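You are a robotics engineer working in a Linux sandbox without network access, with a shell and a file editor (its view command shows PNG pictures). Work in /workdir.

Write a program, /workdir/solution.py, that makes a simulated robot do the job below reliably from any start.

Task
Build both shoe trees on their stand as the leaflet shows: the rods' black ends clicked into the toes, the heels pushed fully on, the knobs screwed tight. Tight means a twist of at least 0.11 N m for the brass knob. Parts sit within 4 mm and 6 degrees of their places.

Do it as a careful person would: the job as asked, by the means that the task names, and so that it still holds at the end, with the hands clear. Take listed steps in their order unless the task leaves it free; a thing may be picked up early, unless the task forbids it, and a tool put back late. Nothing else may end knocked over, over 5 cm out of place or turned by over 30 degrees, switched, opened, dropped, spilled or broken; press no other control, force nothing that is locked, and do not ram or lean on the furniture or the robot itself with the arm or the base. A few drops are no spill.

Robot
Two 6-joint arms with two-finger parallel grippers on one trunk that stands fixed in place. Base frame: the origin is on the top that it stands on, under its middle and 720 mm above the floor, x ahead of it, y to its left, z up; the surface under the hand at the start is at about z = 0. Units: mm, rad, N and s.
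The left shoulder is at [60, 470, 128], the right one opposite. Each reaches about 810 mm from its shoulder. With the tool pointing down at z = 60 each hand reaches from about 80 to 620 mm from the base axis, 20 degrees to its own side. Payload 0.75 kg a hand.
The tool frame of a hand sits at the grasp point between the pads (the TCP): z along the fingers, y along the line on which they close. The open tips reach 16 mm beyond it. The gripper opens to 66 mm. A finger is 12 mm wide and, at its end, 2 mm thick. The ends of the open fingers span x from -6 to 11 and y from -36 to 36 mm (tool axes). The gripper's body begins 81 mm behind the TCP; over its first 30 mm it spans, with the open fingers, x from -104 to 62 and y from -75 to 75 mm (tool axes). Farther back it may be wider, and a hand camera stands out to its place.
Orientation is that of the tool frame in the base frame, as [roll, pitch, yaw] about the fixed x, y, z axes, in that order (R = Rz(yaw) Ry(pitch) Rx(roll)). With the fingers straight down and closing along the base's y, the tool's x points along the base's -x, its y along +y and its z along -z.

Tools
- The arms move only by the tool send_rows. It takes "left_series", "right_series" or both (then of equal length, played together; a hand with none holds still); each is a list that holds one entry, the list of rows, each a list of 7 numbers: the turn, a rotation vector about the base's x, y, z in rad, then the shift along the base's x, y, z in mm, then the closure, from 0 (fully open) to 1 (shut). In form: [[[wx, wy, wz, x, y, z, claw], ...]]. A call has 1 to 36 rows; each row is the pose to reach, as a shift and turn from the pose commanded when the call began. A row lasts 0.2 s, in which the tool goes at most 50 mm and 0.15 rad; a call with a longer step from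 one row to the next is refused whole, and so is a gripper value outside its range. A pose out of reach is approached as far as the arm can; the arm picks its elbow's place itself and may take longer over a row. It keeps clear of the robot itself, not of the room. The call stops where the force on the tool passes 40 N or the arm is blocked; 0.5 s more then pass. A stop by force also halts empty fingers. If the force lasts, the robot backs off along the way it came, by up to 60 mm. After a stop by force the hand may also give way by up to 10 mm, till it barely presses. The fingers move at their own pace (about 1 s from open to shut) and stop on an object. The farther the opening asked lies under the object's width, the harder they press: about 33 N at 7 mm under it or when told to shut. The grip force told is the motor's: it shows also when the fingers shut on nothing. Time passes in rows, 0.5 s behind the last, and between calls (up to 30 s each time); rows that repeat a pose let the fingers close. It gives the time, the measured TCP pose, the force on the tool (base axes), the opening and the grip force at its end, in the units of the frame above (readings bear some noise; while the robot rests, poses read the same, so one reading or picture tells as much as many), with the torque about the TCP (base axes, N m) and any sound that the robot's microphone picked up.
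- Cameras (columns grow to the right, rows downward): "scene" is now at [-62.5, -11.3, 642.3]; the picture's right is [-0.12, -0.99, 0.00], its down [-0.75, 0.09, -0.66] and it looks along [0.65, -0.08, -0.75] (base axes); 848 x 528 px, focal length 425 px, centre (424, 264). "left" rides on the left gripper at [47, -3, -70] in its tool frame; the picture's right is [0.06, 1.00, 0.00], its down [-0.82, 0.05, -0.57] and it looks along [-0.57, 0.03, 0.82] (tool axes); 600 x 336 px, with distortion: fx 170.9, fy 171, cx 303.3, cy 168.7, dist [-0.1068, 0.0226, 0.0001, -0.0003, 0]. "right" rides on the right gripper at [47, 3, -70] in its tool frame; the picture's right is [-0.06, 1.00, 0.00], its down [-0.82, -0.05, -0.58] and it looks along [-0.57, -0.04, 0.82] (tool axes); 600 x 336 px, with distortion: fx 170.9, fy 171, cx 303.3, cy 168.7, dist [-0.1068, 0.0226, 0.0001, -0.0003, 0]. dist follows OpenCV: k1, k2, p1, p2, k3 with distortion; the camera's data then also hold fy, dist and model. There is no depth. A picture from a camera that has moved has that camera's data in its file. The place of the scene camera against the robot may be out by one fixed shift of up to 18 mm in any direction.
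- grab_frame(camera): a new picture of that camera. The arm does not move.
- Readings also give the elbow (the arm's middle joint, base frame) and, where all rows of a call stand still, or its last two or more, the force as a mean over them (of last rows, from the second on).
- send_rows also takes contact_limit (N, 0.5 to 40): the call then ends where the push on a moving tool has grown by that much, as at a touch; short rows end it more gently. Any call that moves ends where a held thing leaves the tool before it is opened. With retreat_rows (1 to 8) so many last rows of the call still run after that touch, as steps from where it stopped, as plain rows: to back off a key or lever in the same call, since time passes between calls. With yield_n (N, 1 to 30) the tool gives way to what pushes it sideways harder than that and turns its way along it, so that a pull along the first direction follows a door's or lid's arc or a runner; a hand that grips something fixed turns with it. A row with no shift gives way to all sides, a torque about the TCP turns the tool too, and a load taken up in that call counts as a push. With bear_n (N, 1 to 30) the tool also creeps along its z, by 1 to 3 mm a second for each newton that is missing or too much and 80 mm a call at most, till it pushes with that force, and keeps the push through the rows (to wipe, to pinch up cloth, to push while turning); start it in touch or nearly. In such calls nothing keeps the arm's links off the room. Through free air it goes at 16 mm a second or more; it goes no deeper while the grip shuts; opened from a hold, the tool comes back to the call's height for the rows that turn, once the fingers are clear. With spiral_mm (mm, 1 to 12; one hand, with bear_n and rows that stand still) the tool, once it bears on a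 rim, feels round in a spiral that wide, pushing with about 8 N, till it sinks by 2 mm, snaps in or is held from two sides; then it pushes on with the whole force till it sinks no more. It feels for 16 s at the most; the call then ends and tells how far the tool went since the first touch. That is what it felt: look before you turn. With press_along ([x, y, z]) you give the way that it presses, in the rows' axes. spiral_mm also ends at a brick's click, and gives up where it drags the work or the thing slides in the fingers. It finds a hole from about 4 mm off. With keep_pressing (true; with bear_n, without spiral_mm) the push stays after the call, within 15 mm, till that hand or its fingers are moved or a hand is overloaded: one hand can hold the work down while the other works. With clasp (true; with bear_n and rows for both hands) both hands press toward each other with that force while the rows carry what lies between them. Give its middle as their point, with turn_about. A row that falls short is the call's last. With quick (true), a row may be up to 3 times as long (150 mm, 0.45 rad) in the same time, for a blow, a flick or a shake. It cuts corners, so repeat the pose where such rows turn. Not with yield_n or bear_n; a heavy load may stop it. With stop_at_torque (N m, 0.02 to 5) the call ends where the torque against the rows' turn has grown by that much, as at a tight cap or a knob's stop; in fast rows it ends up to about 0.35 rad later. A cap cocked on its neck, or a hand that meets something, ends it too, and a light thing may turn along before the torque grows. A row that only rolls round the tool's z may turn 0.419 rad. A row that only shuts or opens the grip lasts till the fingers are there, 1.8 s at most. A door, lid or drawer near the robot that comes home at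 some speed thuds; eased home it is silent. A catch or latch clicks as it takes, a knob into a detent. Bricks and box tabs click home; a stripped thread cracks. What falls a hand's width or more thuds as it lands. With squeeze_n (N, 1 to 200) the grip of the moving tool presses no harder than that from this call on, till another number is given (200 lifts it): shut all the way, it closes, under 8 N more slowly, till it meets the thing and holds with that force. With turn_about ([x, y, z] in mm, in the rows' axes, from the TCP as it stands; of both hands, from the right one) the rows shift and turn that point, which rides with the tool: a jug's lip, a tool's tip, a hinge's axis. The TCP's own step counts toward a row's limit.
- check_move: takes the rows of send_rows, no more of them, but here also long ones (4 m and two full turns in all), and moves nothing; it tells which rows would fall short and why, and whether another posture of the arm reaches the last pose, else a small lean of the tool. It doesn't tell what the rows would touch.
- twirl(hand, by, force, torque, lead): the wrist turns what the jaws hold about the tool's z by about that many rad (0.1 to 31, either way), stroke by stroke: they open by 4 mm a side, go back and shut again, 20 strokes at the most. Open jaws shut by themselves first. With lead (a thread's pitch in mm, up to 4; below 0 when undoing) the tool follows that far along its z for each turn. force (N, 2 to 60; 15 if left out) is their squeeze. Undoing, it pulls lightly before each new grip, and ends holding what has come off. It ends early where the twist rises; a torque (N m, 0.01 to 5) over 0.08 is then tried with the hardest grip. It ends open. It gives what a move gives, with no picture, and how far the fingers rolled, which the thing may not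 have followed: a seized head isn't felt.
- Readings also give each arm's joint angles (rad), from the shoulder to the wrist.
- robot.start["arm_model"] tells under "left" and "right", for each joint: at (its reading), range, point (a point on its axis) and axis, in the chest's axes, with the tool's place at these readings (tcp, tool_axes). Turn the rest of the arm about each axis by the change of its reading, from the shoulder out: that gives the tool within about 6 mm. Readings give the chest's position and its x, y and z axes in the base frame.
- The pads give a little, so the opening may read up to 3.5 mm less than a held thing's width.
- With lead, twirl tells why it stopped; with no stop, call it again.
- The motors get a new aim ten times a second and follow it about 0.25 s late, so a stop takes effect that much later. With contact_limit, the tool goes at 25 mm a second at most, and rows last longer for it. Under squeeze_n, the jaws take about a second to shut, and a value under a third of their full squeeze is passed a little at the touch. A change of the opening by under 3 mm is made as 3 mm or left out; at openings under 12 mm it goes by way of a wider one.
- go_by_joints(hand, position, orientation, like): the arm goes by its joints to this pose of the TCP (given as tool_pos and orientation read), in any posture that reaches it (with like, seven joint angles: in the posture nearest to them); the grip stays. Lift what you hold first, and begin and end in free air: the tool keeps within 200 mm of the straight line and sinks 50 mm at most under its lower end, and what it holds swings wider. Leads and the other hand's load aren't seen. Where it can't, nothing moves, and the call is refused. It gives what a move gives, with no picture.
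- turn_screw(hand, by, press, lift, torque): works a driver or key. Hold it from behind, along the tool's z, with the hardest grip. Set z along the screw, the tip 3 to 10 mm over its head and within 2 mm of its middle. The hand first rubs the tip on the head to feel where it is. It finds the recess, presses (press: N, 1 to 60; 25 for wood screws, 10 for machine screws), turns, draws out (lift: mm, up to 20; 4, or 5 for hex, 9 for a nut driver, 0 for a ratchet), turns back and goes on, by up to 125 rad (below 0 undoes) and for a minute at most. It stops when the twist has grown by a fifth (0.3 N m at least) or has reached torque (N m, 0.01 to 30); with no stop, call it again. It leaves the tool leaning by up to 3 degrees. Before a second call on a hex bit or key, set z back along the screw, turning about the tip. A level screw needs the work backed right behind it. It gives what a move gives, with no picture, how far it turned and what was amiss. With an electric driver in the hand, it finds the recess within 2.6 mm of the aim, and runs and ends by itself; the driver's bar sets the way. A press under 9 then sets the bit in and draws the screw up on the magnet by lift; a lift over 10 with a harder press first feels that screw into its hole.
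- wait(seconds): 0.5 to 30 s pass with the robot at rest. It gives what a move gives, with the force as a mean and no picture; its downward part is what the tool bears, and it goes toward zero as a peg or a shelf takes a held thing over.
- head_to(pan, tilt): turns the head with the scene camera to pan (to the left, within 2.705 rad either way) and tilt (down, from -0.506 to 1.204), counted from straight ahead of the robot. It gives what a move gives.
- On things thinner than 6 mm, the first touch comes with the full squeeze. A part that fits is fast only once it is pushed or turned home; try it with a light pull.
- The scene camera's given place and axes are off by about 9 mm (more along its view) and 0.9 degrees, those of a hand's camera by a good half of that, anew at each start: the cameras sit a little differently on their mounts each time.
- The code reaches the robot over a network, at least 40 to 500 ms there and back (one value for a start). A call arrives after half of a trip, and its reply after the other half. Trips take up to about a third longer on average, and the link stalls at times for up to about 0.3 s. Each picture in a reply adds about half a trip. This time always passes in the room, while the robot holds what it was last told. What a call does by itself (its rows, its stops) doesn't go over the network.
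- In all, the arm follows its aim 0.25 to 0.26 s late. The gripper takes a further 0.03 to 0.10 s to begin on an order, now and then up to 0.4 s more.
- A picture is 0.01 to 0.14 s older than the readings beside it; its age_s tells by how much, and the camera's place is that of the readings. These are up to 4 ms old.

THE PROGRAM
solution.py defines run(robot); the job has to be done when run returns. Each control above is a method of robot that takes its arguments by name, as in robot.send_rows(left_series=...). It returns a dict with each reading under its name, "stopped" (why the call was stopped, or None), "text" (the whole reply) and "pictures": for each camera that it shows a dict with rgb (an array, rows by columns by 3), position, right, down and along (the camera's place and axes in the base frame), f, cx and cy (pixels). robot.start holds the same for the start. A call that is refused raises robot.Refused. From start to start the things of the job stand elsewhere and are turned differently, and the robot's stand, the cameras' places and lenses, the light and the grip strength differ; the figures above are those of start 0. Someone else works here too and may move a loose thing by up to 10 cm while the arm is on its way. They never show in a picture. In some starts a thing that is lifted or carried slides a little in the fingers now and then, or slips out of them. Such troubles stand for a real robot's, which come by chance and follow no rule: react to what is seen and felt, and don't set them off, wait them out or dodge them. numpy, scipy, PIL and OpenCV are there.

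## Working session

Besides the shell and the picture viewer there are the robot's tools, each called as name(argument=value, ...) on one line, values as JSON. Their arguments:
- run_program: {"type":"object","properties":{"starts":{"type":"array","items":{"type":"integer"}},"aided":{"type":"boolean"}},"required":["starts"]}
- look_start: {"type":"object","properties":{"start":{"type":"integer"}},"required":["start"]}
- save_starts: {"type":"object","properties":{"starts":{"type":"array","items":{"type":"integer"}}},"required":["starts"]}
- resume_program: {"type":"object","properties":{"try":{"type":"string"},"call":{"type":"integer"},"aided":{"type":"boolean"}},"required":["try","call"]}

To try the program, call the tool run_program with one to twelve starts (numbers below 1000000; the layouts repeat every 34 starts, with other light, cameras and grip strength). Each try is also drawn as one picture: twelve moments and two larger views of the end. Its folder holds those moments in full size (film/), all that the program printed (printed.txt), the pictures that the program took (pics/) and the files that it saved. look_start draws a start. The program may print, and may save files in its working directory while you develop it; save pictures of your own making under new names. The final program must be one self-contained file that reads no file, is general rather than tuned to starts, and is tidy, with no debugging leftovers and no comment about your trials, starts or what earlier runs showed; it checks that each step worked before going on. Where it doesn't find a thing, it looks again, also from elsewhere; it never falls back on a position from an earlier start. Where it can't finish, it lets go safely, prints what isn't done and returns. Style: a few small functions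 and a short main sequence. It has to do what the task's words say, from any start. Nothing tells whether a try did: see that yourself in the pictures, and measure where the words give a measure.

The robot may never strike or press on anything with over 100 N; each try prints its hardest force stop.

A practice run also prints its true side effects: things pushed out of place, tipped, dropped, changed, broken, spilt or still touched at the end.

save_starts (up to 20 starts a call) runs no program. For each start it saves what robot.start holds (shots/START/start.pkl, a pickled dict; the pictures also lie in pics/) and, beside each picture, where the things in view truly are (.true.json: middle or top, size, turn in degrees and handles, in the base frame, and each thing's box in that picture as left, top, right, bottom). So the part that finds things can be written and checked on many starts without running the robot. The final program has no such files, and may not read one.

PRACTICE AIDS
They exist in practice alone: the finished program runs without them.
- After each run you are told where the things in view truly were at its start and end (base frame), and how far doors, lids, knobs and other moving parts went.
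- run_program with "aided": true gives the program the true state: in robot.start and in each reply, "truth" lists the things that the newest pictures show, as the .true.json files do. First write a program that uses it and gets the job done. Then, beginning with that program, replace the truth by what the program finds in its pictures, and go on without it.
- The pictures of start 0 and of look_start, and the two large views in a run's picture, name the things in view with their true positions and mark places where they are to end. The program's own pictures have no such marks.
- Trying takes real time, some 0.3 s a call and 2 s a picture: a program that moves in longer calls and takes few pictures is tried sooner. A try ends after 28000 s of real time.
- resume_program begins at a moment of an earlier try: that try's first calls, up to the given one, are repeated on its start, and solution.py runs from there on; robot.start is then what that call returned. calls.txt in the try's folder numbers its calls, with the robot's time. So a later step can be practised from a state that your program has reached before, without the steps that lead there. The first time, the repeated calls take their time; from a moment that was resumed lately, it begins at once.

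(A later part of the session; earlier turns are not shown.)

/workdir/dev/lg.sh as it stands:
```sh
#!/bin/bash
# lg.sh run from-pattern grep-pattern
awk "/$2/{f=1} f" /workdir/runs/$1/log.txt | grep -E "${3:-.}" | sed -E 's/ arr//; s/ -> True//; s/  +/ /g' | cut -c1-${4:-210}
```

run_program(starts=[0,5,6,25], aided=true)

```text
start 0: the program ran to its end; ended at 2715 s after 1399 calls; force stops 1, the hardest at 40 N; side effects: none; picture: runs/015_start0/film.png
truly, at the start (base frame, mm): cedar toe piece middle [288.0, 232.0, 35.0], turned -5.0 degrees; cedar heel piece middle [220.0, -473.0, 30.0], turned -24.0 degrees; cedar toe piece middle [402.0, 232.0, 35.0], turned 5.0 degrees; cedar heel piece middle [309.0, -487.0, 26.0], turned -30.0 degrees; steel rod middle [271.0, -267.0, 23.0], turned 0.0 degrees; steel rod middle [321.0, -267.0, 23.0], turned 0.0 degrees; brass knob middle [389.0, 374.0, 20.0], turned -64.0 degrees; steel rod middle [371.0, -267.0, 23.0], turned 0.0 degrees; steel rod middle [421.0, -267.0, 23.0], turned 0.0 degrees; brass knob middle [482.0, 326.0, 20.0], turned -60.0 degrees; shoe tree stand middle [345.0, -25.0, 29.0], turned -90.0 degrees; grey work board middle [345.0, -25.0, 12.0], turned -90.0 degrees; leaflet middle [619.0, 360.0, 133.0], turned -90.0 degrees; yellow football shirt middle [627.0, -15.0, 35.0], its own corners (two of the hem, then the upper outer ends) [[546.0, -11.0, 2.0], [622.0, 8.0, 1.0], [643.0, -113.0, 1.0], [566.0, 58.0, 3.0]], the middle of its top edge [719.0, -68.0, 2.0], 17% lying open
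truly, at the end (base frame, mm): cedar toe piece middle [290.0, 46.0, 52.0], turned 1.0 degrees; cedar heel piece middle [292.0, -108.0, 58.0], turned -89.0 degrees; cedar toe piece middle [390.0, 46.0, 52.0], turned 0.0 degrees; cedar heel piece middle [391.0, -109.0, 58.0], turned -89.0 degrees; steel rod middle [306.0, -48.0, 46.0], turned 1.0 degrees; steel rod middle [276.0, -48.0, 46.0], turned 1.0 degrees; brass knob middle [386.0, 374.0, 20.0], turned -64.0 degrees; steel rod middle [405.0, -49.0, 46.0], turned 0.0 degrees; steel rod middle [375.0, -49.0, 46.0], turned 0.0 degrees; brass knob middle [479.0, 326.0, 20.0], turned -60.0 degrees; shoe tree stand middle [341.0, -26.0, 29.0], turned -90.0 degrees; grey work board middle [342.0, -26.0, 12.0], turned -90.0 degrees; leaflet middle [619.0, 360.0, 133.0], turned -90.0 degrees; leaflet middle [619.0, -410.0, 133.0], turned -90.0 degrees
a, **k)
             ~~^^^^^^^^^
  File "solution.py", line 1353, in fetch_knob
    arm, T = bench.find(list(bench.arms), Knob, spot)
             ~~~~~~~~~~^^^^^^^^^^^^^^^^^^^^^^^^^^^^^^
  File "solution.py", line 1471, in w
    try: r = fn(*a, **k)
             ~~^^^^^^^^^
  File "solution.py", line 1028, in find
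    raise Failed(f'no {part.name} was found')
<run_path>.Failed: no knob was found

start 5: the program ran to its end; ended at 828 s after 352 calls; force stops 0; side effects: none; picture: runs/015_start5/film.png
truly, at the start (base frame, mm): cedar toe piece middle [288.0, 282.0, 35.0], turned -5.0 degrees; cedar heel piece middle [213.0, -298.0, 35.0], turned 92.0 degrees; cedar toe piece middle [402.0, 282.0, 35.0], turned 5.0 degrees; cedar heel piece middle [348.0, -443.0, 26.0], turned 151.0 degrees; steel rod middle [271.0, -217.0, 23.0], turned 0.0 degrees; steel rod middle [321.0, -217.0, 23.0], turned 0.0 degrees; brass knob middle [186.0, 332.0, 11.0], turned -88.0 degrees; steel rod middle [371.0, -217.0, 23.0], turned 0.0 degrees; steel rod middle [421.0, -217.0, 23.0], turned 0.0 degrees; brass knob middle [468.0, 415.0, 20.0], turned -33.0 degrees; shoe tree stand middle [345.0, 25.0, 29.0], turned -90.0 degrees; grey work board middle [345.0, 25.0, 12.0], turned -90.0 degrees; yellow football shirt middle [627.0, 35.0, 35.0], its own corners (two of the hem, then the upper outer ends) [[546.0, 39.0, 2.0], [622.0, 58.0, 1.0], [643.0, -63.0, 1.0], [566.0, 108.0, 3.0]], the middle of its top edge [719.0, -18.0, 2.0], 17% lying open; leaflet middle [616.0, 398.0, 133.0], turned -90.0 degrees; leaflet middle [619.0, -360.0, 133.0], turned -90.0 degrees
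truly, at the end (base frame, mm): cedar toe piece middle [196.0, 125.0, 28.0], turned 70.0 degrees; cedar heel piece middle [209.0, -294.0, 35.0], turned 93.0 degrees; cedar toe piece middle [386.0, 104.0, 52.0], turned 0.0 degrees; cedar heel piece middle [348.0, -443.0, 26.0], turned 151.0 degrees; steel rod middle [266.0, -213.0, 23.0], turned 1.0 degrees; steel rod middle [316.0, -212.0, 23.0], turned 1.0 degrees; brass knob middle [182.0, 332.0, 11.0], turned -89.0 degrees; steel rod middle [366.0, -212.0, 23.0], turned 1.0 degrees; steel rod middle [416.0, -211.0, 23.0], turned 1.0 degrees; shoe tree stand middle [337.0, 30.0, 29.0], turned -89.0 degrees; grey work board middle [337.0, 30.0, 12.0], turned -89.0 degrees; leaflet middle [619.0, -360.0, 133.0], turned -90.0 degrees
             ~~^^^^^^^^^
  File "solution.py", line 1183, in seat_toe
    hold = bench.take(arm, Toe, T, bench.choose(arm, Toe, T, Toe.grips, [place])[0])
  File "solution.py", line 1471, in w
    try: r = fn(*a, **k)
             ~~^^^^^^^^^
  File "solution.py", line 1058, in take
    raise Failed(f'the {part.name} is no longer where it was')
<run_path>.Failed: the toe is no longer where it was

start 6: the program ran to its end; ended at 2642 s after 1519 calls; force stops 0; side effects: none; picture: runs/015_start6/film.png
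truly, at the start (base frame, mm): cedar toe piece middle [288.0, 182.0, 35.0], turned -5.0 degrees; cedar heel piece middle [205.0, -418.0, 35.0], turned -18.0 degrees; cedar toe piece middle [402.0, 182.0, 35.0], turned 5.0 degrees; cedar heel piece middle [349.0, -424.0, 35.0], turned 137.0 degrees; steel rod middle [271.0, -317.0, 23.0], turned 0.0 degrees; steel rod middle [321.0, -317.0, 23.0], turned 0.0 degrees; brass knob middle [409.0, 337.0, 20.0], turned -131.0 degrees; steel rod middle [371.0, -317.0, 23.0], turned 0.0 degrees; steel rod middle [421.0, -317.0, 23.0], turned 0.0 degrees; brass knob middle [189.0, 213.0, 11.0], turned 138.0 degrees; leaflet middle [619.0, -460.0, 133.0], turned -90.0 degrees; shoe tree stand middle [345.0, -75.0, 29.0], turned -90.0 degrees; grey work board middle [345.0, -75.0, 12.0], turned -90.0 degrees; leaflet middle [619.0, 283.0, 133.0], turned -91.0 degrees; yellow football shirt middle [627.0, -65.0, 35.0], its own corners (two of the hem, then the upper outer ends) [[546.0, -60.0, 2.0], [622.0, -42.0, 1.0], [643.0, -163.0, 1.0], [566.0, 8.0, 3.0]], the middle of its top edge [719.0, -118.0, 2.0], 17% lying open
truly, at the end (base frame, mm): cedar toe piece middle [290.0, -3.0, 52.0], turned 2.0 degrees; cedar heel piece middle [295.0, -158.0, 58.0], turned -88.0 degrees; cedar toe piece middle [390.0, -3.0, 52.0], turned 1.0 degrees; cedar heel piece middle [394.0, -158.0, 58.0], turned -88.0 degrees; steel rod middle [308.0, -97.0, 46.0], turned 2.0 degrees; steel rod middle [278.0, -98.0, 46.0], turned 2.0 degrees; brass knob middle [406.0, 336.0, 20.0], turned -131.0 degrees; steel rod middle [407.0, -97.0, 46.0], turned 1.0 degrees; steel rod middle [377.0, -98.0, 46.0], turned 1.0 degrees; brass knob middle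 [189.0, 213.0, 11.0], turned 138.0 degrees; shoe tree stand middle [341.0, -76.0, 29.0], turned -90.0 degrees; grey work board middle [342.0, -75.0, 12.0], turned -90.0 degrees; leaflet middle [619.0, 283.0, 133.0], turned -91.0 degrees
a, **k)
             ~~^^^^^^^^^
  File "solution.py", line 1353, in fetch_knob
    arm, T = bench.find(list(bench.arms), Knob, spot)
             ~~~~~~~~~~^^^^^^^^^^^^^^^^^^^^^^^^^^^^^^
  File "solution.py", line 1471, in w
    try: r = fn(*a, **k)
             ~~^^^^^^^^^
  File "solution.py", line 1028, in find
    raise Failed(f'no {part.name} was found')
<run_path>.Failed: no knob was found

start 25: the program ran to its end; ended at 1765 s after 766 calls; force stops 0; side effects: none; picture: runs/015_start25/film.png
truly, at the start (base frame, mm): cedar toe piece middle [288.0, 232.0, 35.0], turned -5.0 degrees; cedar heel piece middle [152.0, -344.0, 26.0], turned -49.0 degrees; cedar toe piece middle [402.0, 232.0, 35.0], turned 5.0 degrees; cedar heel piece middle [336.0, -417.0, 35.0], turned -21.0 degrees; steel rod middle [271.0, -267.0, 23.0], turned 0.0 degrees; steel rod middle [321.0, -267.0, 23.0], turned 0.0 degrees; brass knob middle [487.0, 144.0, 20.0], turned -158.0 degrees; steel rod middle [371.0, -267.0, 23.0], turned 0.0 degrees; steel rod middle [421.0, -267.0, 23.0], turned 0.0 degrees; brass knob middle [239.0, 378.0, 20.0], turned 136.0 degrees; shoe tree stand middle [345.0, -25.0, 29.0], turned -90.0 degrees; grey work board middle [345.0, -25.0, 12.0], turned -90.0 degrees; leaflet middle [619.0, 360.0, 133.0], turned -90.0 degrees; yellow football shirt middle [627.0, -15.0, 35.0], its own corners (two of the hem, then the upper outer ends) [[546.0, -11.0, 2.0], [622.0, 8.0, 1.0], [643.0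, -113.0, 1.0], [566.0, 58.0, 3.0]], the middle of its top edge [719.0, -68.0, 2.0], 17% lying open
truly, at the end (base frame, mm): cedar toe piece middle [291.0, 45.0, 52.0], turned 1.0 degrees; cedar heel piece middle [293.0, -110.0, 58.0], turned -89.0 degrees; cedar toe piece middle [391.0, 45.0, 52.0], turned 0.0 degrees; cedar heel piece middle [392.0, -110.0, 58.0], turned -90.0 degrees; steel rod middle [307.0, -49.0, 46.0], turned 1.0 degrees; steel rod middle [277.0, -50.0, 46.0], turned 1.0 degrees; brass knob middle [162.0, -15.0, 11.0], turned -81.0 degrees; steel rod middle [406.0, -50.0, 46.0], turned 0.0 degrees; steel rod middle [376.0, -50.0, 46.0], turned 0.0 degrees; brass knob middle [325.0, 305.0, 21.0], turned 0.0 degrees; shoe tree stand middle [342.0, -27.0, 29.0], turned -90.0 degrees; grey work board middle [343.0, -26.0, 12.0], turned -90.0 degrees; leaflet middle [619.0, 360.0, 133.0], turned -90.0 degrees
"solution.py", line 1358, in fetch_knob
    bench.take(arm, Knob, T, grip).put_down(place, 95 if lean(T) < 20 else 50)
    ~~~~~~~~~~^^^^^^^^^^^^^^^^^^^^
  File "solution.py", line 1471, in w
    try: r = fn(*a, **k)
             ~~^^^^^^^^^
  File "solution.py", line 1058, in take
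    raise Failed(f'the {part.name} is no longer where it was')
<run_path>.Failed: the knob is no longer where it was
```

```bash
cd /workdir
for s in 0 6 25; do echo "== $s"; dev/lg.sh 015_start$s . "MISHAP|CHECKPOINT|STOP|TOE|mouth|TIP|snap" 150 | sed -E 's/Fit\(//; s/<[^>]*>//; s/# send_rows \{\}//' | cut -c1-110| awk '!/no knob/' | head -48; done
```

```text
== 0
48 164s CHECKPOINT cal call 48
83 226s TOE 0.90 n73  [-0.1 0.9 1.5 2.4 0.3 -0.7])
118 288s TOE 0.83 n68  [-0.7 0.7 0.5 1.1 0.7 0.4])
121 292s CHECKPOINT toes call 121
153 371s mouth 1.00 n9  [-0.5 0. 0.4 -0. -0. -0. ])
156 378s TIP [0 0 0] [-0.1 3.8 -0.7] [-8.60 -13.80 -0.30]
157 379s TIP [0 0 0] [ 0.1 10.5 -1. ] [-9.90 -13.90 0.30]
161 387s  heard: snap ['heard']
189 452s mouth 1.00 n15  [0.3 0. 0.4 0. 0. 0. ])
192 459s TIP [0 0 0] [-0.6 4. -0.7] [-8.30 -13.00 2.00]
193 461s TIP [0 0 0] [-0.3 10.8 -0.8] [-7.40 -13.80 0.20]
198 470s  STOP heard: snap / stopped in row 3 (right hand): the force on the tool passed its limit at 40 N (th
203 479s MISHAP the left hand was stopped on its way
244 596s mouth 0.00 n0  [-0.4 0. 0.6 0. 0. 0. ])
247 603s TIP [0 0 0] [-1.1 5. -1.6] [-5.40 -12.60 -0.20]
248 604s TIP [0 0 0] [-0.7 11.6 -0.9] [-4.90 -13.60 -0.50]
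251 610s  heard: snap ['heard']
279 676s mouth 1.00 n9  [-0.4 0. 0.8 0. 0. 0. ])
282 682s TIP [0 0 0] [ 0.1 4. -1.2] [-3.80 -12.50 0.80]
283 684s TIP [0 0 0] [-0.4 11.2 -1.2] [-4.00 -13.20 0.50]
286 690s  heard: snap ['heard']
295 710s CHECKPOINT rods call 295
321 766s  STOP stopped in row 7 (right hand): the held thing left the tool; the commanded pose is now the meas
321 766s MISHAP the right hand was stopped on its way
475 1119s CHECKPOINT heels call 475
== 6
48 147s CHECKPOINT cal call 48
86 206s TOE 0.85 n69  [-0.5 1.1 1.7 2.3 0.5 -0.3])
123 262s TOE 0.83 n67  [-1.2 0.8 1.6 2.5 0.3 -0.5])
126 265s CHECKPOINT toes call 126
159 341s mouth 1.00 n16  [-1.1 -0. 0.4 -0. -0. -0. ])
162 347s TIP [0 0 0] [ 0. 4.1 -0.7] [-10.80 -13.40 -1.70]
163 349s TIP [0 0 0] [-0.5 9.6 -0.7] [-9.00 -14.00 -0.60]
166 354s  heard: snap ['heard']
194 414s mouth 1.00 n16  [-1.1 -0. 0.5 -0. -0. -0. ])
197 420s TIP [0 0 0] [-0.3 3.9 -0.7] [-7.80 -10.80 1.50]
198 421s TIP [0 0 0] [-0.2 10.8 -0.5] [-8.50 -13.30 -0.20]
202 428s  heard: snap ['heard']
239 504s mouth 1.00 n16  [-0.7 -0. 0.4 -0. -0. -0. ])
242 509s TIP [0 0 0] [-0.4 3.7 -0.9] [-5.80 -13.90 -0.70]
243 511s TIP [0 0 0] [-0.7 10.8 -1.5] [-5.40 -14.30 -0.60]
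247 518s  heard: snap ['heard']
277 582s mouth 1.00 n16  [-0.7 -0. 0.8 -0. -0. -0. ])
280 588s TIP [0 0 0] [-1.3 3. -1. ] [-3.50 -12.10 -2.00]
281 589s TIP [0 0 0] [-0.6 8.8 -1.8] [-5.90 -13.80 1.30]
285 596s  heard: snap ['heard']
294 615s CHECKPOINT rods call 294
446 904s CHECKPOINT heels call 446
== 25
48 164s CHECKPOINT cal call 48
83 228s TOE 0.77 n63  [-0.1 0.6 1.4 2.1 -0.6 -0.3])
118 291s TOE 0.80 n66  [-0.8 0.7 1. 2. 0.9 0.1])
121 294s CHECKPOINT toes call 121
155 377s mouth 1.00 n16  [-0.7 -0. -0.1 -0. -0. -0. ])
158 384s TIP [0 0 0] [ 1. 4.5 -0.8] [-9.40 -14.30 0.50]
159 386s TIP [0 0 0] [ 0.9 10. -0.9] [-8.30 -13.80 0.10]
163 394s  heard: snap ['heard']
191 458s mouth 1.00 n16  [-0.6 -0. 0.1 -0. -0. -0. ])
194 465s TIP [0 0 0] [ 0.2 3.4 -0.9] [-6.60 -13.40 0.30]
195 467s TIP [0 0 0] [-0.2 8.5 -0.5] [-6.80 -11.40 2.80]
199 475s  heard: snap ['heard']
236 557s mouth 1.00 n16  [-0.5 -0. 0.1 -0. -0. -0. ])
239 564s TIP [0 0 0] [ 0.9 3.6 -0.2] [-4.30 -15.40 0.50]
240 566s TIP [0 0 0] [ 0.5 10.8 -1. ] [-4.30 -13.80 0.60]
243 571s  heard: snap ['heard']
272 639s mouth 1.00 n16  [-0.6 -0. 0.1 -0. -0. -0. ])
275 646s TIP [0 0 0] [-1.3 0.7 -3.1] [-7.30 -23.30 3.50]
282 656s mouth 1.00 n16  [-0.3 -0. 0.1 -0. -0. -0. ])
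285 663s TIP [0 0 0] [-0.3 0.8 -1.5] [-5.50 -21.00 -0.20]
292 673s mouth 1.00 n16  [-0.6 -0. 0.2 -0. -0. -0. ])
295 680s TIP [0. 0. 1.2] [-1.1 0.7 -3.6] [-7.50 -21.40 1.90]
301 689s mouth 1.00 n16  [-0.8 -0. 0.1 -0. -0. -0. ])
304 696s TIP [ 0. 0. -1.2] [-1.1 0.5 -2.3] [-6.00 -22.00 2.90]
311 706s mouth 1.00 n16  [-0.6 -0. 0.3 -0. -0. -0. ])
314 713s TIP [1.2 0. 0. ] [-0.3 4.9 -0.2] [-3.50 -14.90 -0.20]
315 715s TIP [1.2 0. 0. ] [-0.3 11. -0.6] [-3.90 -14.90 0.40]
318 720s  heard: snap ['heard']
327 739s CHECKPOINT rods call 327
474 1032s CHECKPOINT heels call 474
572 1244s  STOP stopped in row 7 (left hand): the held thing left the tool; the commanded pose is now the meas
572 1244s MISHAP the left hand was stopped on its way
651 1442s MISHAP the knob is no longer where it was
698 1564s MISHAP the knob is no longer where it was
747 1703s MISHAP the knob is no longer where it was
766 1764s MISHAP the knob is no longer where it was
```

```bash
cd /workdir; ls; ls src dev runs | head -120; wc -l src/*.py; cat build.sh
```

```text
__pycache__
build.sh
dev
pics
runs
shots
solution.py
src
start0
v
dev:
an1.py
an2.py
base0.py
base1.py
core.py
g1.py
g2.py
g3.py
g4.py
g5.py
g6.py
hooks.py
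k1.py
k2.py
k3.py
k4.py
k5.py
kin.py
lay.py
lg.sh
poses.pkl
pv.py
shape.py
sheet.py
src_013
t1.py
t10.py
t11.py
t12.py
t13.py
t14.py
t15.py
t2.py
t20.py
t21.py
t22.py
t3.py
t4.py
t5.py
t6.py
t7.py
t8.py
t9.py
vis0.py
x1.py
x2.py
x3.py
z1.py

runs:
003_start11
004_start0
005_start0
005_start1
006_start0
006_start1
006_start2
006_start3
006_start4
007_start0
008_start0
008_start5
008_start6
009_start0
009_start5
009_start6
010_start0
011_start0
011_start5
011_start6
012_start6
013_start0
013_start5
013_start6
014_start0
015_start0
015_start25
015_start5
015_start6

src:
a_geom.py
b_models.py
c_view.py
d_chain.py
e_arm.py
f_find.py
g_bench.py
h_steps.py
   87 src/a_geom.py
  214 src/b_models.py
  150 src/c_view.py
  101 src/d_chain.py
  207 src/e_arm.py
  157 src/f_find.py
  257 src/g_bench.py
  270 src/h_steps.py
 1443 total
#!/bin/bash
# build.sh [final | extra.py]
cd /workdir
if [ "$1" = final ]; then cat src/*.py | grep -v '# dev$' > solution.py; else cat src/*.py dev/hooks.py $1 > solution.py; fi
python -m py_compile solution.py && wc -l solution.py
```

```bash
cd /workdir; cat src/a_geom.py src/b_models.py
```

```text
"""Builds two shoe trees on their stand: toes, rods, heels, knobs.

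Poses are 4 x 4 matrices in the stand's frame (mm): the origin lies on the table
under the stand's middle, y points to the toes' tips and z up. Each arm is
calibrated to that frame by fitting the stand's edges in its camera's pictures.
"""
from contextlib import suppress

import cv2
import numpy as np
from numpy.linalg import inv, norm
from scipy.spatial.transform import Rotation

cv2.setNumThreads(1)


class Failed(Exception):
    """A step could not be done."""


# ---------------------------------------------------------------- poses

def pose(position=(0, 0, 0), rotation=np.eye(3)):
    T = np.eye(4)
    T[:3, :3], T[:3, 3] = rotation, position
    return T


def shift(x=0, y=0, z=0):
    return pose((x, y, z))


def twist(step):
    """The pose for a shift and a rotation vector."""
    return pose(step[:3], cv2.Rodrigues(np.array(step[3:6], float))[0])


def turn(x=0, y=0, z=0):
    """The pose for a rotation vector in degrees."""
    return twist(np.radians([0, 0, 0, x, y, z]))


def about(point, T):
    """The motion T, done about a point."""
    return shift(*point) @ T @ inv(shift(*point))


def step_between(A, B):
    """The shift and the rotation vector from A to B, in the outer frame's axes."""
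    return np.r_[B[:3, 3] - A[:3, 3], Rotation.from_matrix(B[:3, :3] @ A[:3, :3].T).as_rotvec()]


def stepped(T, step):
    return pose(T[:3, 3] + step[:3], twist(step)[:3, :3] @ T[:3, :3])


def apply(T, points):
    return np.asarray(points, float) @ T[:3, :3].T + T[:3, 3]


def unit(vectors):
    return vectors / (norm(vectors, axis=-1, keepdims=True) + 1e-12)


def heading(T):
    """How far the pose's y axis is turned from the frame's y, in degrees."""
    return np.degrees(np.arctan2(-T[0, 1], T[1, 1]))


def lean(T):
    """The angle of the pose's z axis to the vertical, in degrees."""
    return np.degrees(np.arccos(np.clip(T[2, 2], -1, 1)))


def spread(*parts):
    """A covariance from (mm, degrees) pairs, each for three shifts and three turns."""
    sigmas = [np.broadcast_to(s, 3) * k for part in parts for s, k in zip(part, (1, np.pi / 180))]
    return np.diag(np.concatenate(sigmas) ** 2)


def hand(yaw=0, pitch=0, roll=0):
    """Fingers down, the camera looking along x turned by yaw; pitch lifts the fingers toward that side."""
    return turn(z=yaw) @ turn(x=roll) @ turn(y=180 - pitch)


FLAT = spread(((2, 2, 0.25), (0.2, 0.2, 3)))



# ---------------------------------------------------------------- shapes

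# Edges are (points, directions, cues). A cue tells what is seen to the left of the direction.
BRIGHT, DARK, WOOD, PLAIN, CEDAR, BRASS, STEEL = range(7)

BOARD_TOP, STAND_TOP, RECESS_FLOOR = 9, 32.6, 26.6
BOARD = np.array([(x, y, BOARD_TOP) for x, y in ((-145, -420), (145, -420), (145, 420), (-145, 420))])
RECESS = [(31.2, 14.6), (32.9, 38), (34.4, 64), (31.5, 92.6), (23, 115), (15.7, 123.5)]
WALL, LEAFLETS = -630, 158
TREES = (50, -50)
BORES = (15, -15)
TOE_BORE_HEIGHT, HEEL_BORE_HEIGHT, HEEL_HEIGHT, STUD_TOP = 20.3, 14, 44, 52
TOE_BACK, TOE_TO_HEEL = 16, 99


def line(a, b, cue, spacing=6):
    a, b = np.array(a, float), np.array(b, float)
    count = max(2, round(norm(b - a) / spacing))
    points = a + (b - a) * (np.arange(count)[:, None] + 0.5) / count
    return points, np.tile(unit(b - a), (count, 1)), np.full(count, cue)


def polyline(corners, cue, spacing=6):
    return joined(*(line(a, b, cue, spacing) for a, b in zip(corners, corners[1:])))


def joined(*edges):
    return tuple(np.concatenate(parts) for parts in zip(*edges))


def ring(middle, radius, axis, count=24):
    """Points round a frame axis, anticlockwise as seen from its positive end."""
    angles = np.arange(count) * 2 * np.pi / count
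    flat = np.c_[np.zeros(count), np.cos(angles), np.sin(angles)]
    return np.array(middle, float) + radius * np.roll(flat, axis, 1)


def turned(axis, *profile):
    """A body of revolution about a frame axis, from (place, radius) pairs."""
    return np.vstack([ring(place * np.eye(3)[axis], radius, axis) for place, radius in profile])


def domed(*sections):
    """A body with a flat underside along y, from (place, half width, height) sections."""
    arch = [(0.97, 0), *((np.cos(a) ** 0.74, 0.3 + 0.7 * np.sin(a) ** 0.94) for a in np.linspace(0, 1.57, 14))]
    return np.array([(side * u * w, y, v * h) for y, w, h in sections for u, v in arch for side in (-1, 1)])


def outline(body, eye, cue, spacing=3, without=None):
    """The silhouette of a convex body, less what overlaps another one."""
    along = unit(body.mean(0) - eye)
    right = unit(np.cross(along, np.eye(3)[np.abs(along).argmin()]))

    def flat(points):
        seen = (points - eye) @ np.array([right, np.cross(along, right), along]).T
        return np.float32(norm(body.mean(0) - eye) * seen[:, :2] / np.maximum(seen[:, 2:], 1))

    hull = cv2.convexHull(flat(body), clockwise=True, returnPoints=False)[:, 0]
    corners = body[np.r_[hull, hull[0]]]
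    walked = np.r_[0, np.cumsum(norm(np.diff(flat(corners), axis=0), axis=1))]
    stops = np.arange(spacing / 2, walked[-1], spacing)
    k = np.searchsorted(walked, stops) - 1
    a, b = corners[k], corners[k + 1]
    points = a + (b - a) * ((stops - walked[k]) / np.diff(walked)[k])[:, None]
    keep = np.ones(len(k), bool)
    if without is not None:
        other = cv2.convexHull(flat(without))
        keep = np.array([cv2.pointPolygonTest(other, point, True) < -0.5 for point in flat(points).tolist()])
    return points[keep], unit(b - a)[keep], np.full(keep.sum(), cue)


def bore(middle, radius, facing, eye):
    """The dark mouth of a bore in a face that looks along y (facing 1) or against it (-1)."""
    points = ring(middle, radius, 1, 16)[::facing]
    edge = points, unit(np.roll(points, -1, 0) - np.roll(points, 1, 0)), np.full(len(points), DARK)
    return edge if facing * unit(eye - middle)[1] > 0.25 else tuple(part[:0] for part in edge)


def stand_edges(eye):
    z = STAND_TOP
    edges = [line((100.3, -138, z), (100.3, 125, z), WOOD if eye[0] < 100 else BRIGHT),
             line((-100.3, 125, z), (-100.3, -138, z), WOOD if eye[0] > -100 else BRIGHT),
             line((-88, -150.3, z), (88, -150.3, z), WOOD if eye[1] > -150 else BRIGHT, 4)]
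    for a, b in zip(BOARD, np.roll(BOARD, -1, 0)):
        if np.cross(b - a, eye - a)[2] > 0:
            edges.append(line(a, b, DARK, 10))
    edges.append(line((-85, 132.5, 48), (85, 132.5, 48), BRIGHT) if eye[1] < 120 else
                 line((85, 147, 48), (-85, 147, 48), BRIGHT))
    for x in TREES:
        rim = [(x - w, y, z) for w, y in RECESS[::-1]] + [(x + w, y, z) for w, y in RECESS]
        edges.append(polyline(rim, DARK))
    return joined(*edges)


def ground(points):
    """The height of the stand, the board or the table under points."""
    x, y = np.abs(np.asarray(points).T[:2])
    return np.select([(x < 100) & (y < 150), (x < 145) & (y < 420)], [STAND_TOP, BOARD_TOP], 0)


def outside(points, body):
    """How far points lie outside the box round a body."""
    return np.maximum(np.min(body, 0) - points, points - np.max(body, 0)).max(-1)


def hand_points(gap):
    """Points on the fingers, the camera and the front of the hand, in the tool's frame."""
    sections = (16, -1.3, 8, 2), (5, -5, 10, 8), (-5, -9, 12, 13), (-25, -16, 16, 24)
    fingers = [(x, gap / 2 + y, z) for z, *xs, thickness in sections for x in xs for y in (0, thickness)]
    body = [(x, y, -81) for x in (-104, -62, -20, 20, 62) for y in (20, 75)]
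    half = np.array([*fingers, (64, 25, -58), (80, 25, -77), *body])
    return np.vstack([half, half * (1, -1, 1)])


def finger_rim(side, gap):
    """A finger's outline as its camera sees it, in the tool's frame: outer side, tip, inner side."""
    rim = [(15.6, 260, -25), (15.6, 23.5, -25), (12.1, 13, -5), (8.5, 2, 16), (7.5, 0, 16), (-1.3, 0, 16),
           (-20.9, 5.3, -40), (-33, 8.6, -75), (-33, 260, -75)]
    return (np.array(rim) + (0, gap / 2 + 0.15, 0)) * (1, side, 1)


def finger_edges(gap):
    rims = [finger_rim(side, gap)[2:7][::side] for side in (-1, 1)]
    return joined(*(polyline(rim, DARK, 2.5) for rim in rims))


class Toe:
    """Its frame: the middle of the back face's lower edge, y to the tip."""
    name, cue = 'toe', CEDAR
    middle, rests, width, opening = np.array([0, 48, 19]), [np.eye(4)], 63, 66
    grips = [shift(0, 24, 14) @ hand(-90 * side, pitch * side) @ shift(-3, 0, -16)
             for side in (1, -1) for pitch in (20, 35, 5, -15)]
    body = domed((0.6, 28.9, 54.7), (24, 31.3, 49.8), (49, 32.9, 41.8), (75, 30.3, 32),
                 (97.5, 23, 25.8), (109.5, 12.5, 19.9), (115, 4.5, 16.5))

    @classmethod
    def edges(cls, eye):
        return joined(outline(cls.body, eye, CEDAR), *(bore((x, 0, TOE_BORE_HEIGHT), 3.8, -1, eye) for x in BORES))


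class SeatedToe(Toe):
    """The recess hides its foot."""

    @classmethod
    def edges(cls, eye):
        edges = Toe.edges(eye)
        return [values[edges[0][:, 2] > 8] for values in edges]


class Rod:
    """Its frame: the shoulder between the steel and the black end, y to the black end."""
    name, cue = 'rod', STEEL
    middle, rests, width, opening = np.array([0, -44, 0]), [np.eye(4)], 10, 28
    grips = [shift(y=-50) @ hand(90, 15) @ shift(-3, 0, depth - 16) for depth in (8, 3.3)]
    steel = turned(1, (-96, 3.7), (-95, 4.6), (0, 4.6))
    tip = turned(1, (0, 3.5), (19.5, 3.5), (20, 3))
    body = np.vstack([steel, tip])

    @classmethod
    def edges(cls, eye):
        steel = outline(cls.steel, eye, STEEL, 0.7, cls.tip)
        keep = (steel[0][:, 1] < -94.9) | (np.arange(len(steel[0])) % 6 == 0)
        return joined([part[keep] for part in steel], outline(cls.tip, eye, DARK, 1.5, cls.steel))

    @classmethod
    def tip_edges(cls, eye):
        return outline(cls.tip, eye, PLAIN, 0.8, cls.steel)


class RoddedToe(Toe):
    """A seated toe with its two rods."""

    @classmethod
    def edges(cls, eye):
        rods = [outline(Rod.steel + (x, 1.5, TOE_BORE_HEIGHT), eye, STEEL, 2) for x in BORES]
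        edges = joined(outline(cls.body, eye, CEDAR), *rods)
        return [values[edges[0][:, 2] > 8] for values in edges]


class Heel:
    """Its frame: the middle of its underside, y to the face with the bores."""
    name, cue = 'heel', CEDAR
    middle, rests, width, opening = np.array([0, 2, 22]), [np.eye(4)], 52, 66
    grips = [shift(0, 8 * (yaw % 180 > 0), 22) @ hand(yaw, pitch) @ shift(-3, 0, -16)
             for pitch in sorted(range(-40, 50, 10), key=abs) for yaw in (90, -90, 0, 180)]
    plan = [(26, 26), *((26 * np.cos(a), -26 * np.sin(a)) for a in np.linspace(0, np.pi, 25)), (-26, 26)]
    body = np.array([(x, y, z) for x, y in plan for z in (0, HEEL_HEIGHT)])
    stud = turned(2, (HEEL_HEIGHT + 1, 2.4), (HEEL_HEIGHT + 7.5, 2.4))

    @classmethod
    def edges(cls, eye):
        stud = outline(cls.stud, eye, BRASS, 2, None if eye[2] > HEEL_HEIGHT else cls.body)
        bores = (bore((x, 26, HEEL_BORE_HEIGHT), 5.6, 1, eye) for x in BORES)
        return joined(outline(cls.body, eye, CEDAR, 3, None), stud, *bores)


class Knob:
    """Its frame: the mouth of its thread, z to the top of its head."""
    name, cue = 'knob', BRASS
    middle, rests, width, opening = np.array([0, 0, 13]), [np.eye(4), turn(x=90), turn(x=180)], 23, 46
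    grips = [shift(z=14.5) @ hand(yaw, pitch) @ shift(-3, 0, -12.5)
             for pitch in sorted(range(-170, 190, 10), key=abs) for yaw in range(0, 360, 30)]
    grips += [shift(z=11) @ turn(y=90) @ hand(yaw, pitch) @ shift(-3, 0, -12.5)
              for pitch in range(0, 360, 15) for yaw in (90, -90)]
    screwing_grips = [shift(z=4) @ hand(yaw) @ shift(-0.5, 0, -16) for yaw in range(0, 360, 30)]
    head = turned(2, (9, 10.5), (10, 11.4), (20.3, 11.4), (22, 9.8))
    neck = turned(2, (0, 6.6), (9, 6.6))
    body = np.vstack([head, neck])

    @classmethod
    def edges(cls, eye):
        return joined(outline(cls.head, eye, BRASS, 1.5, cls.neck), outline(cls.neck, eye, BRASS, 1.5, cls.head))
```

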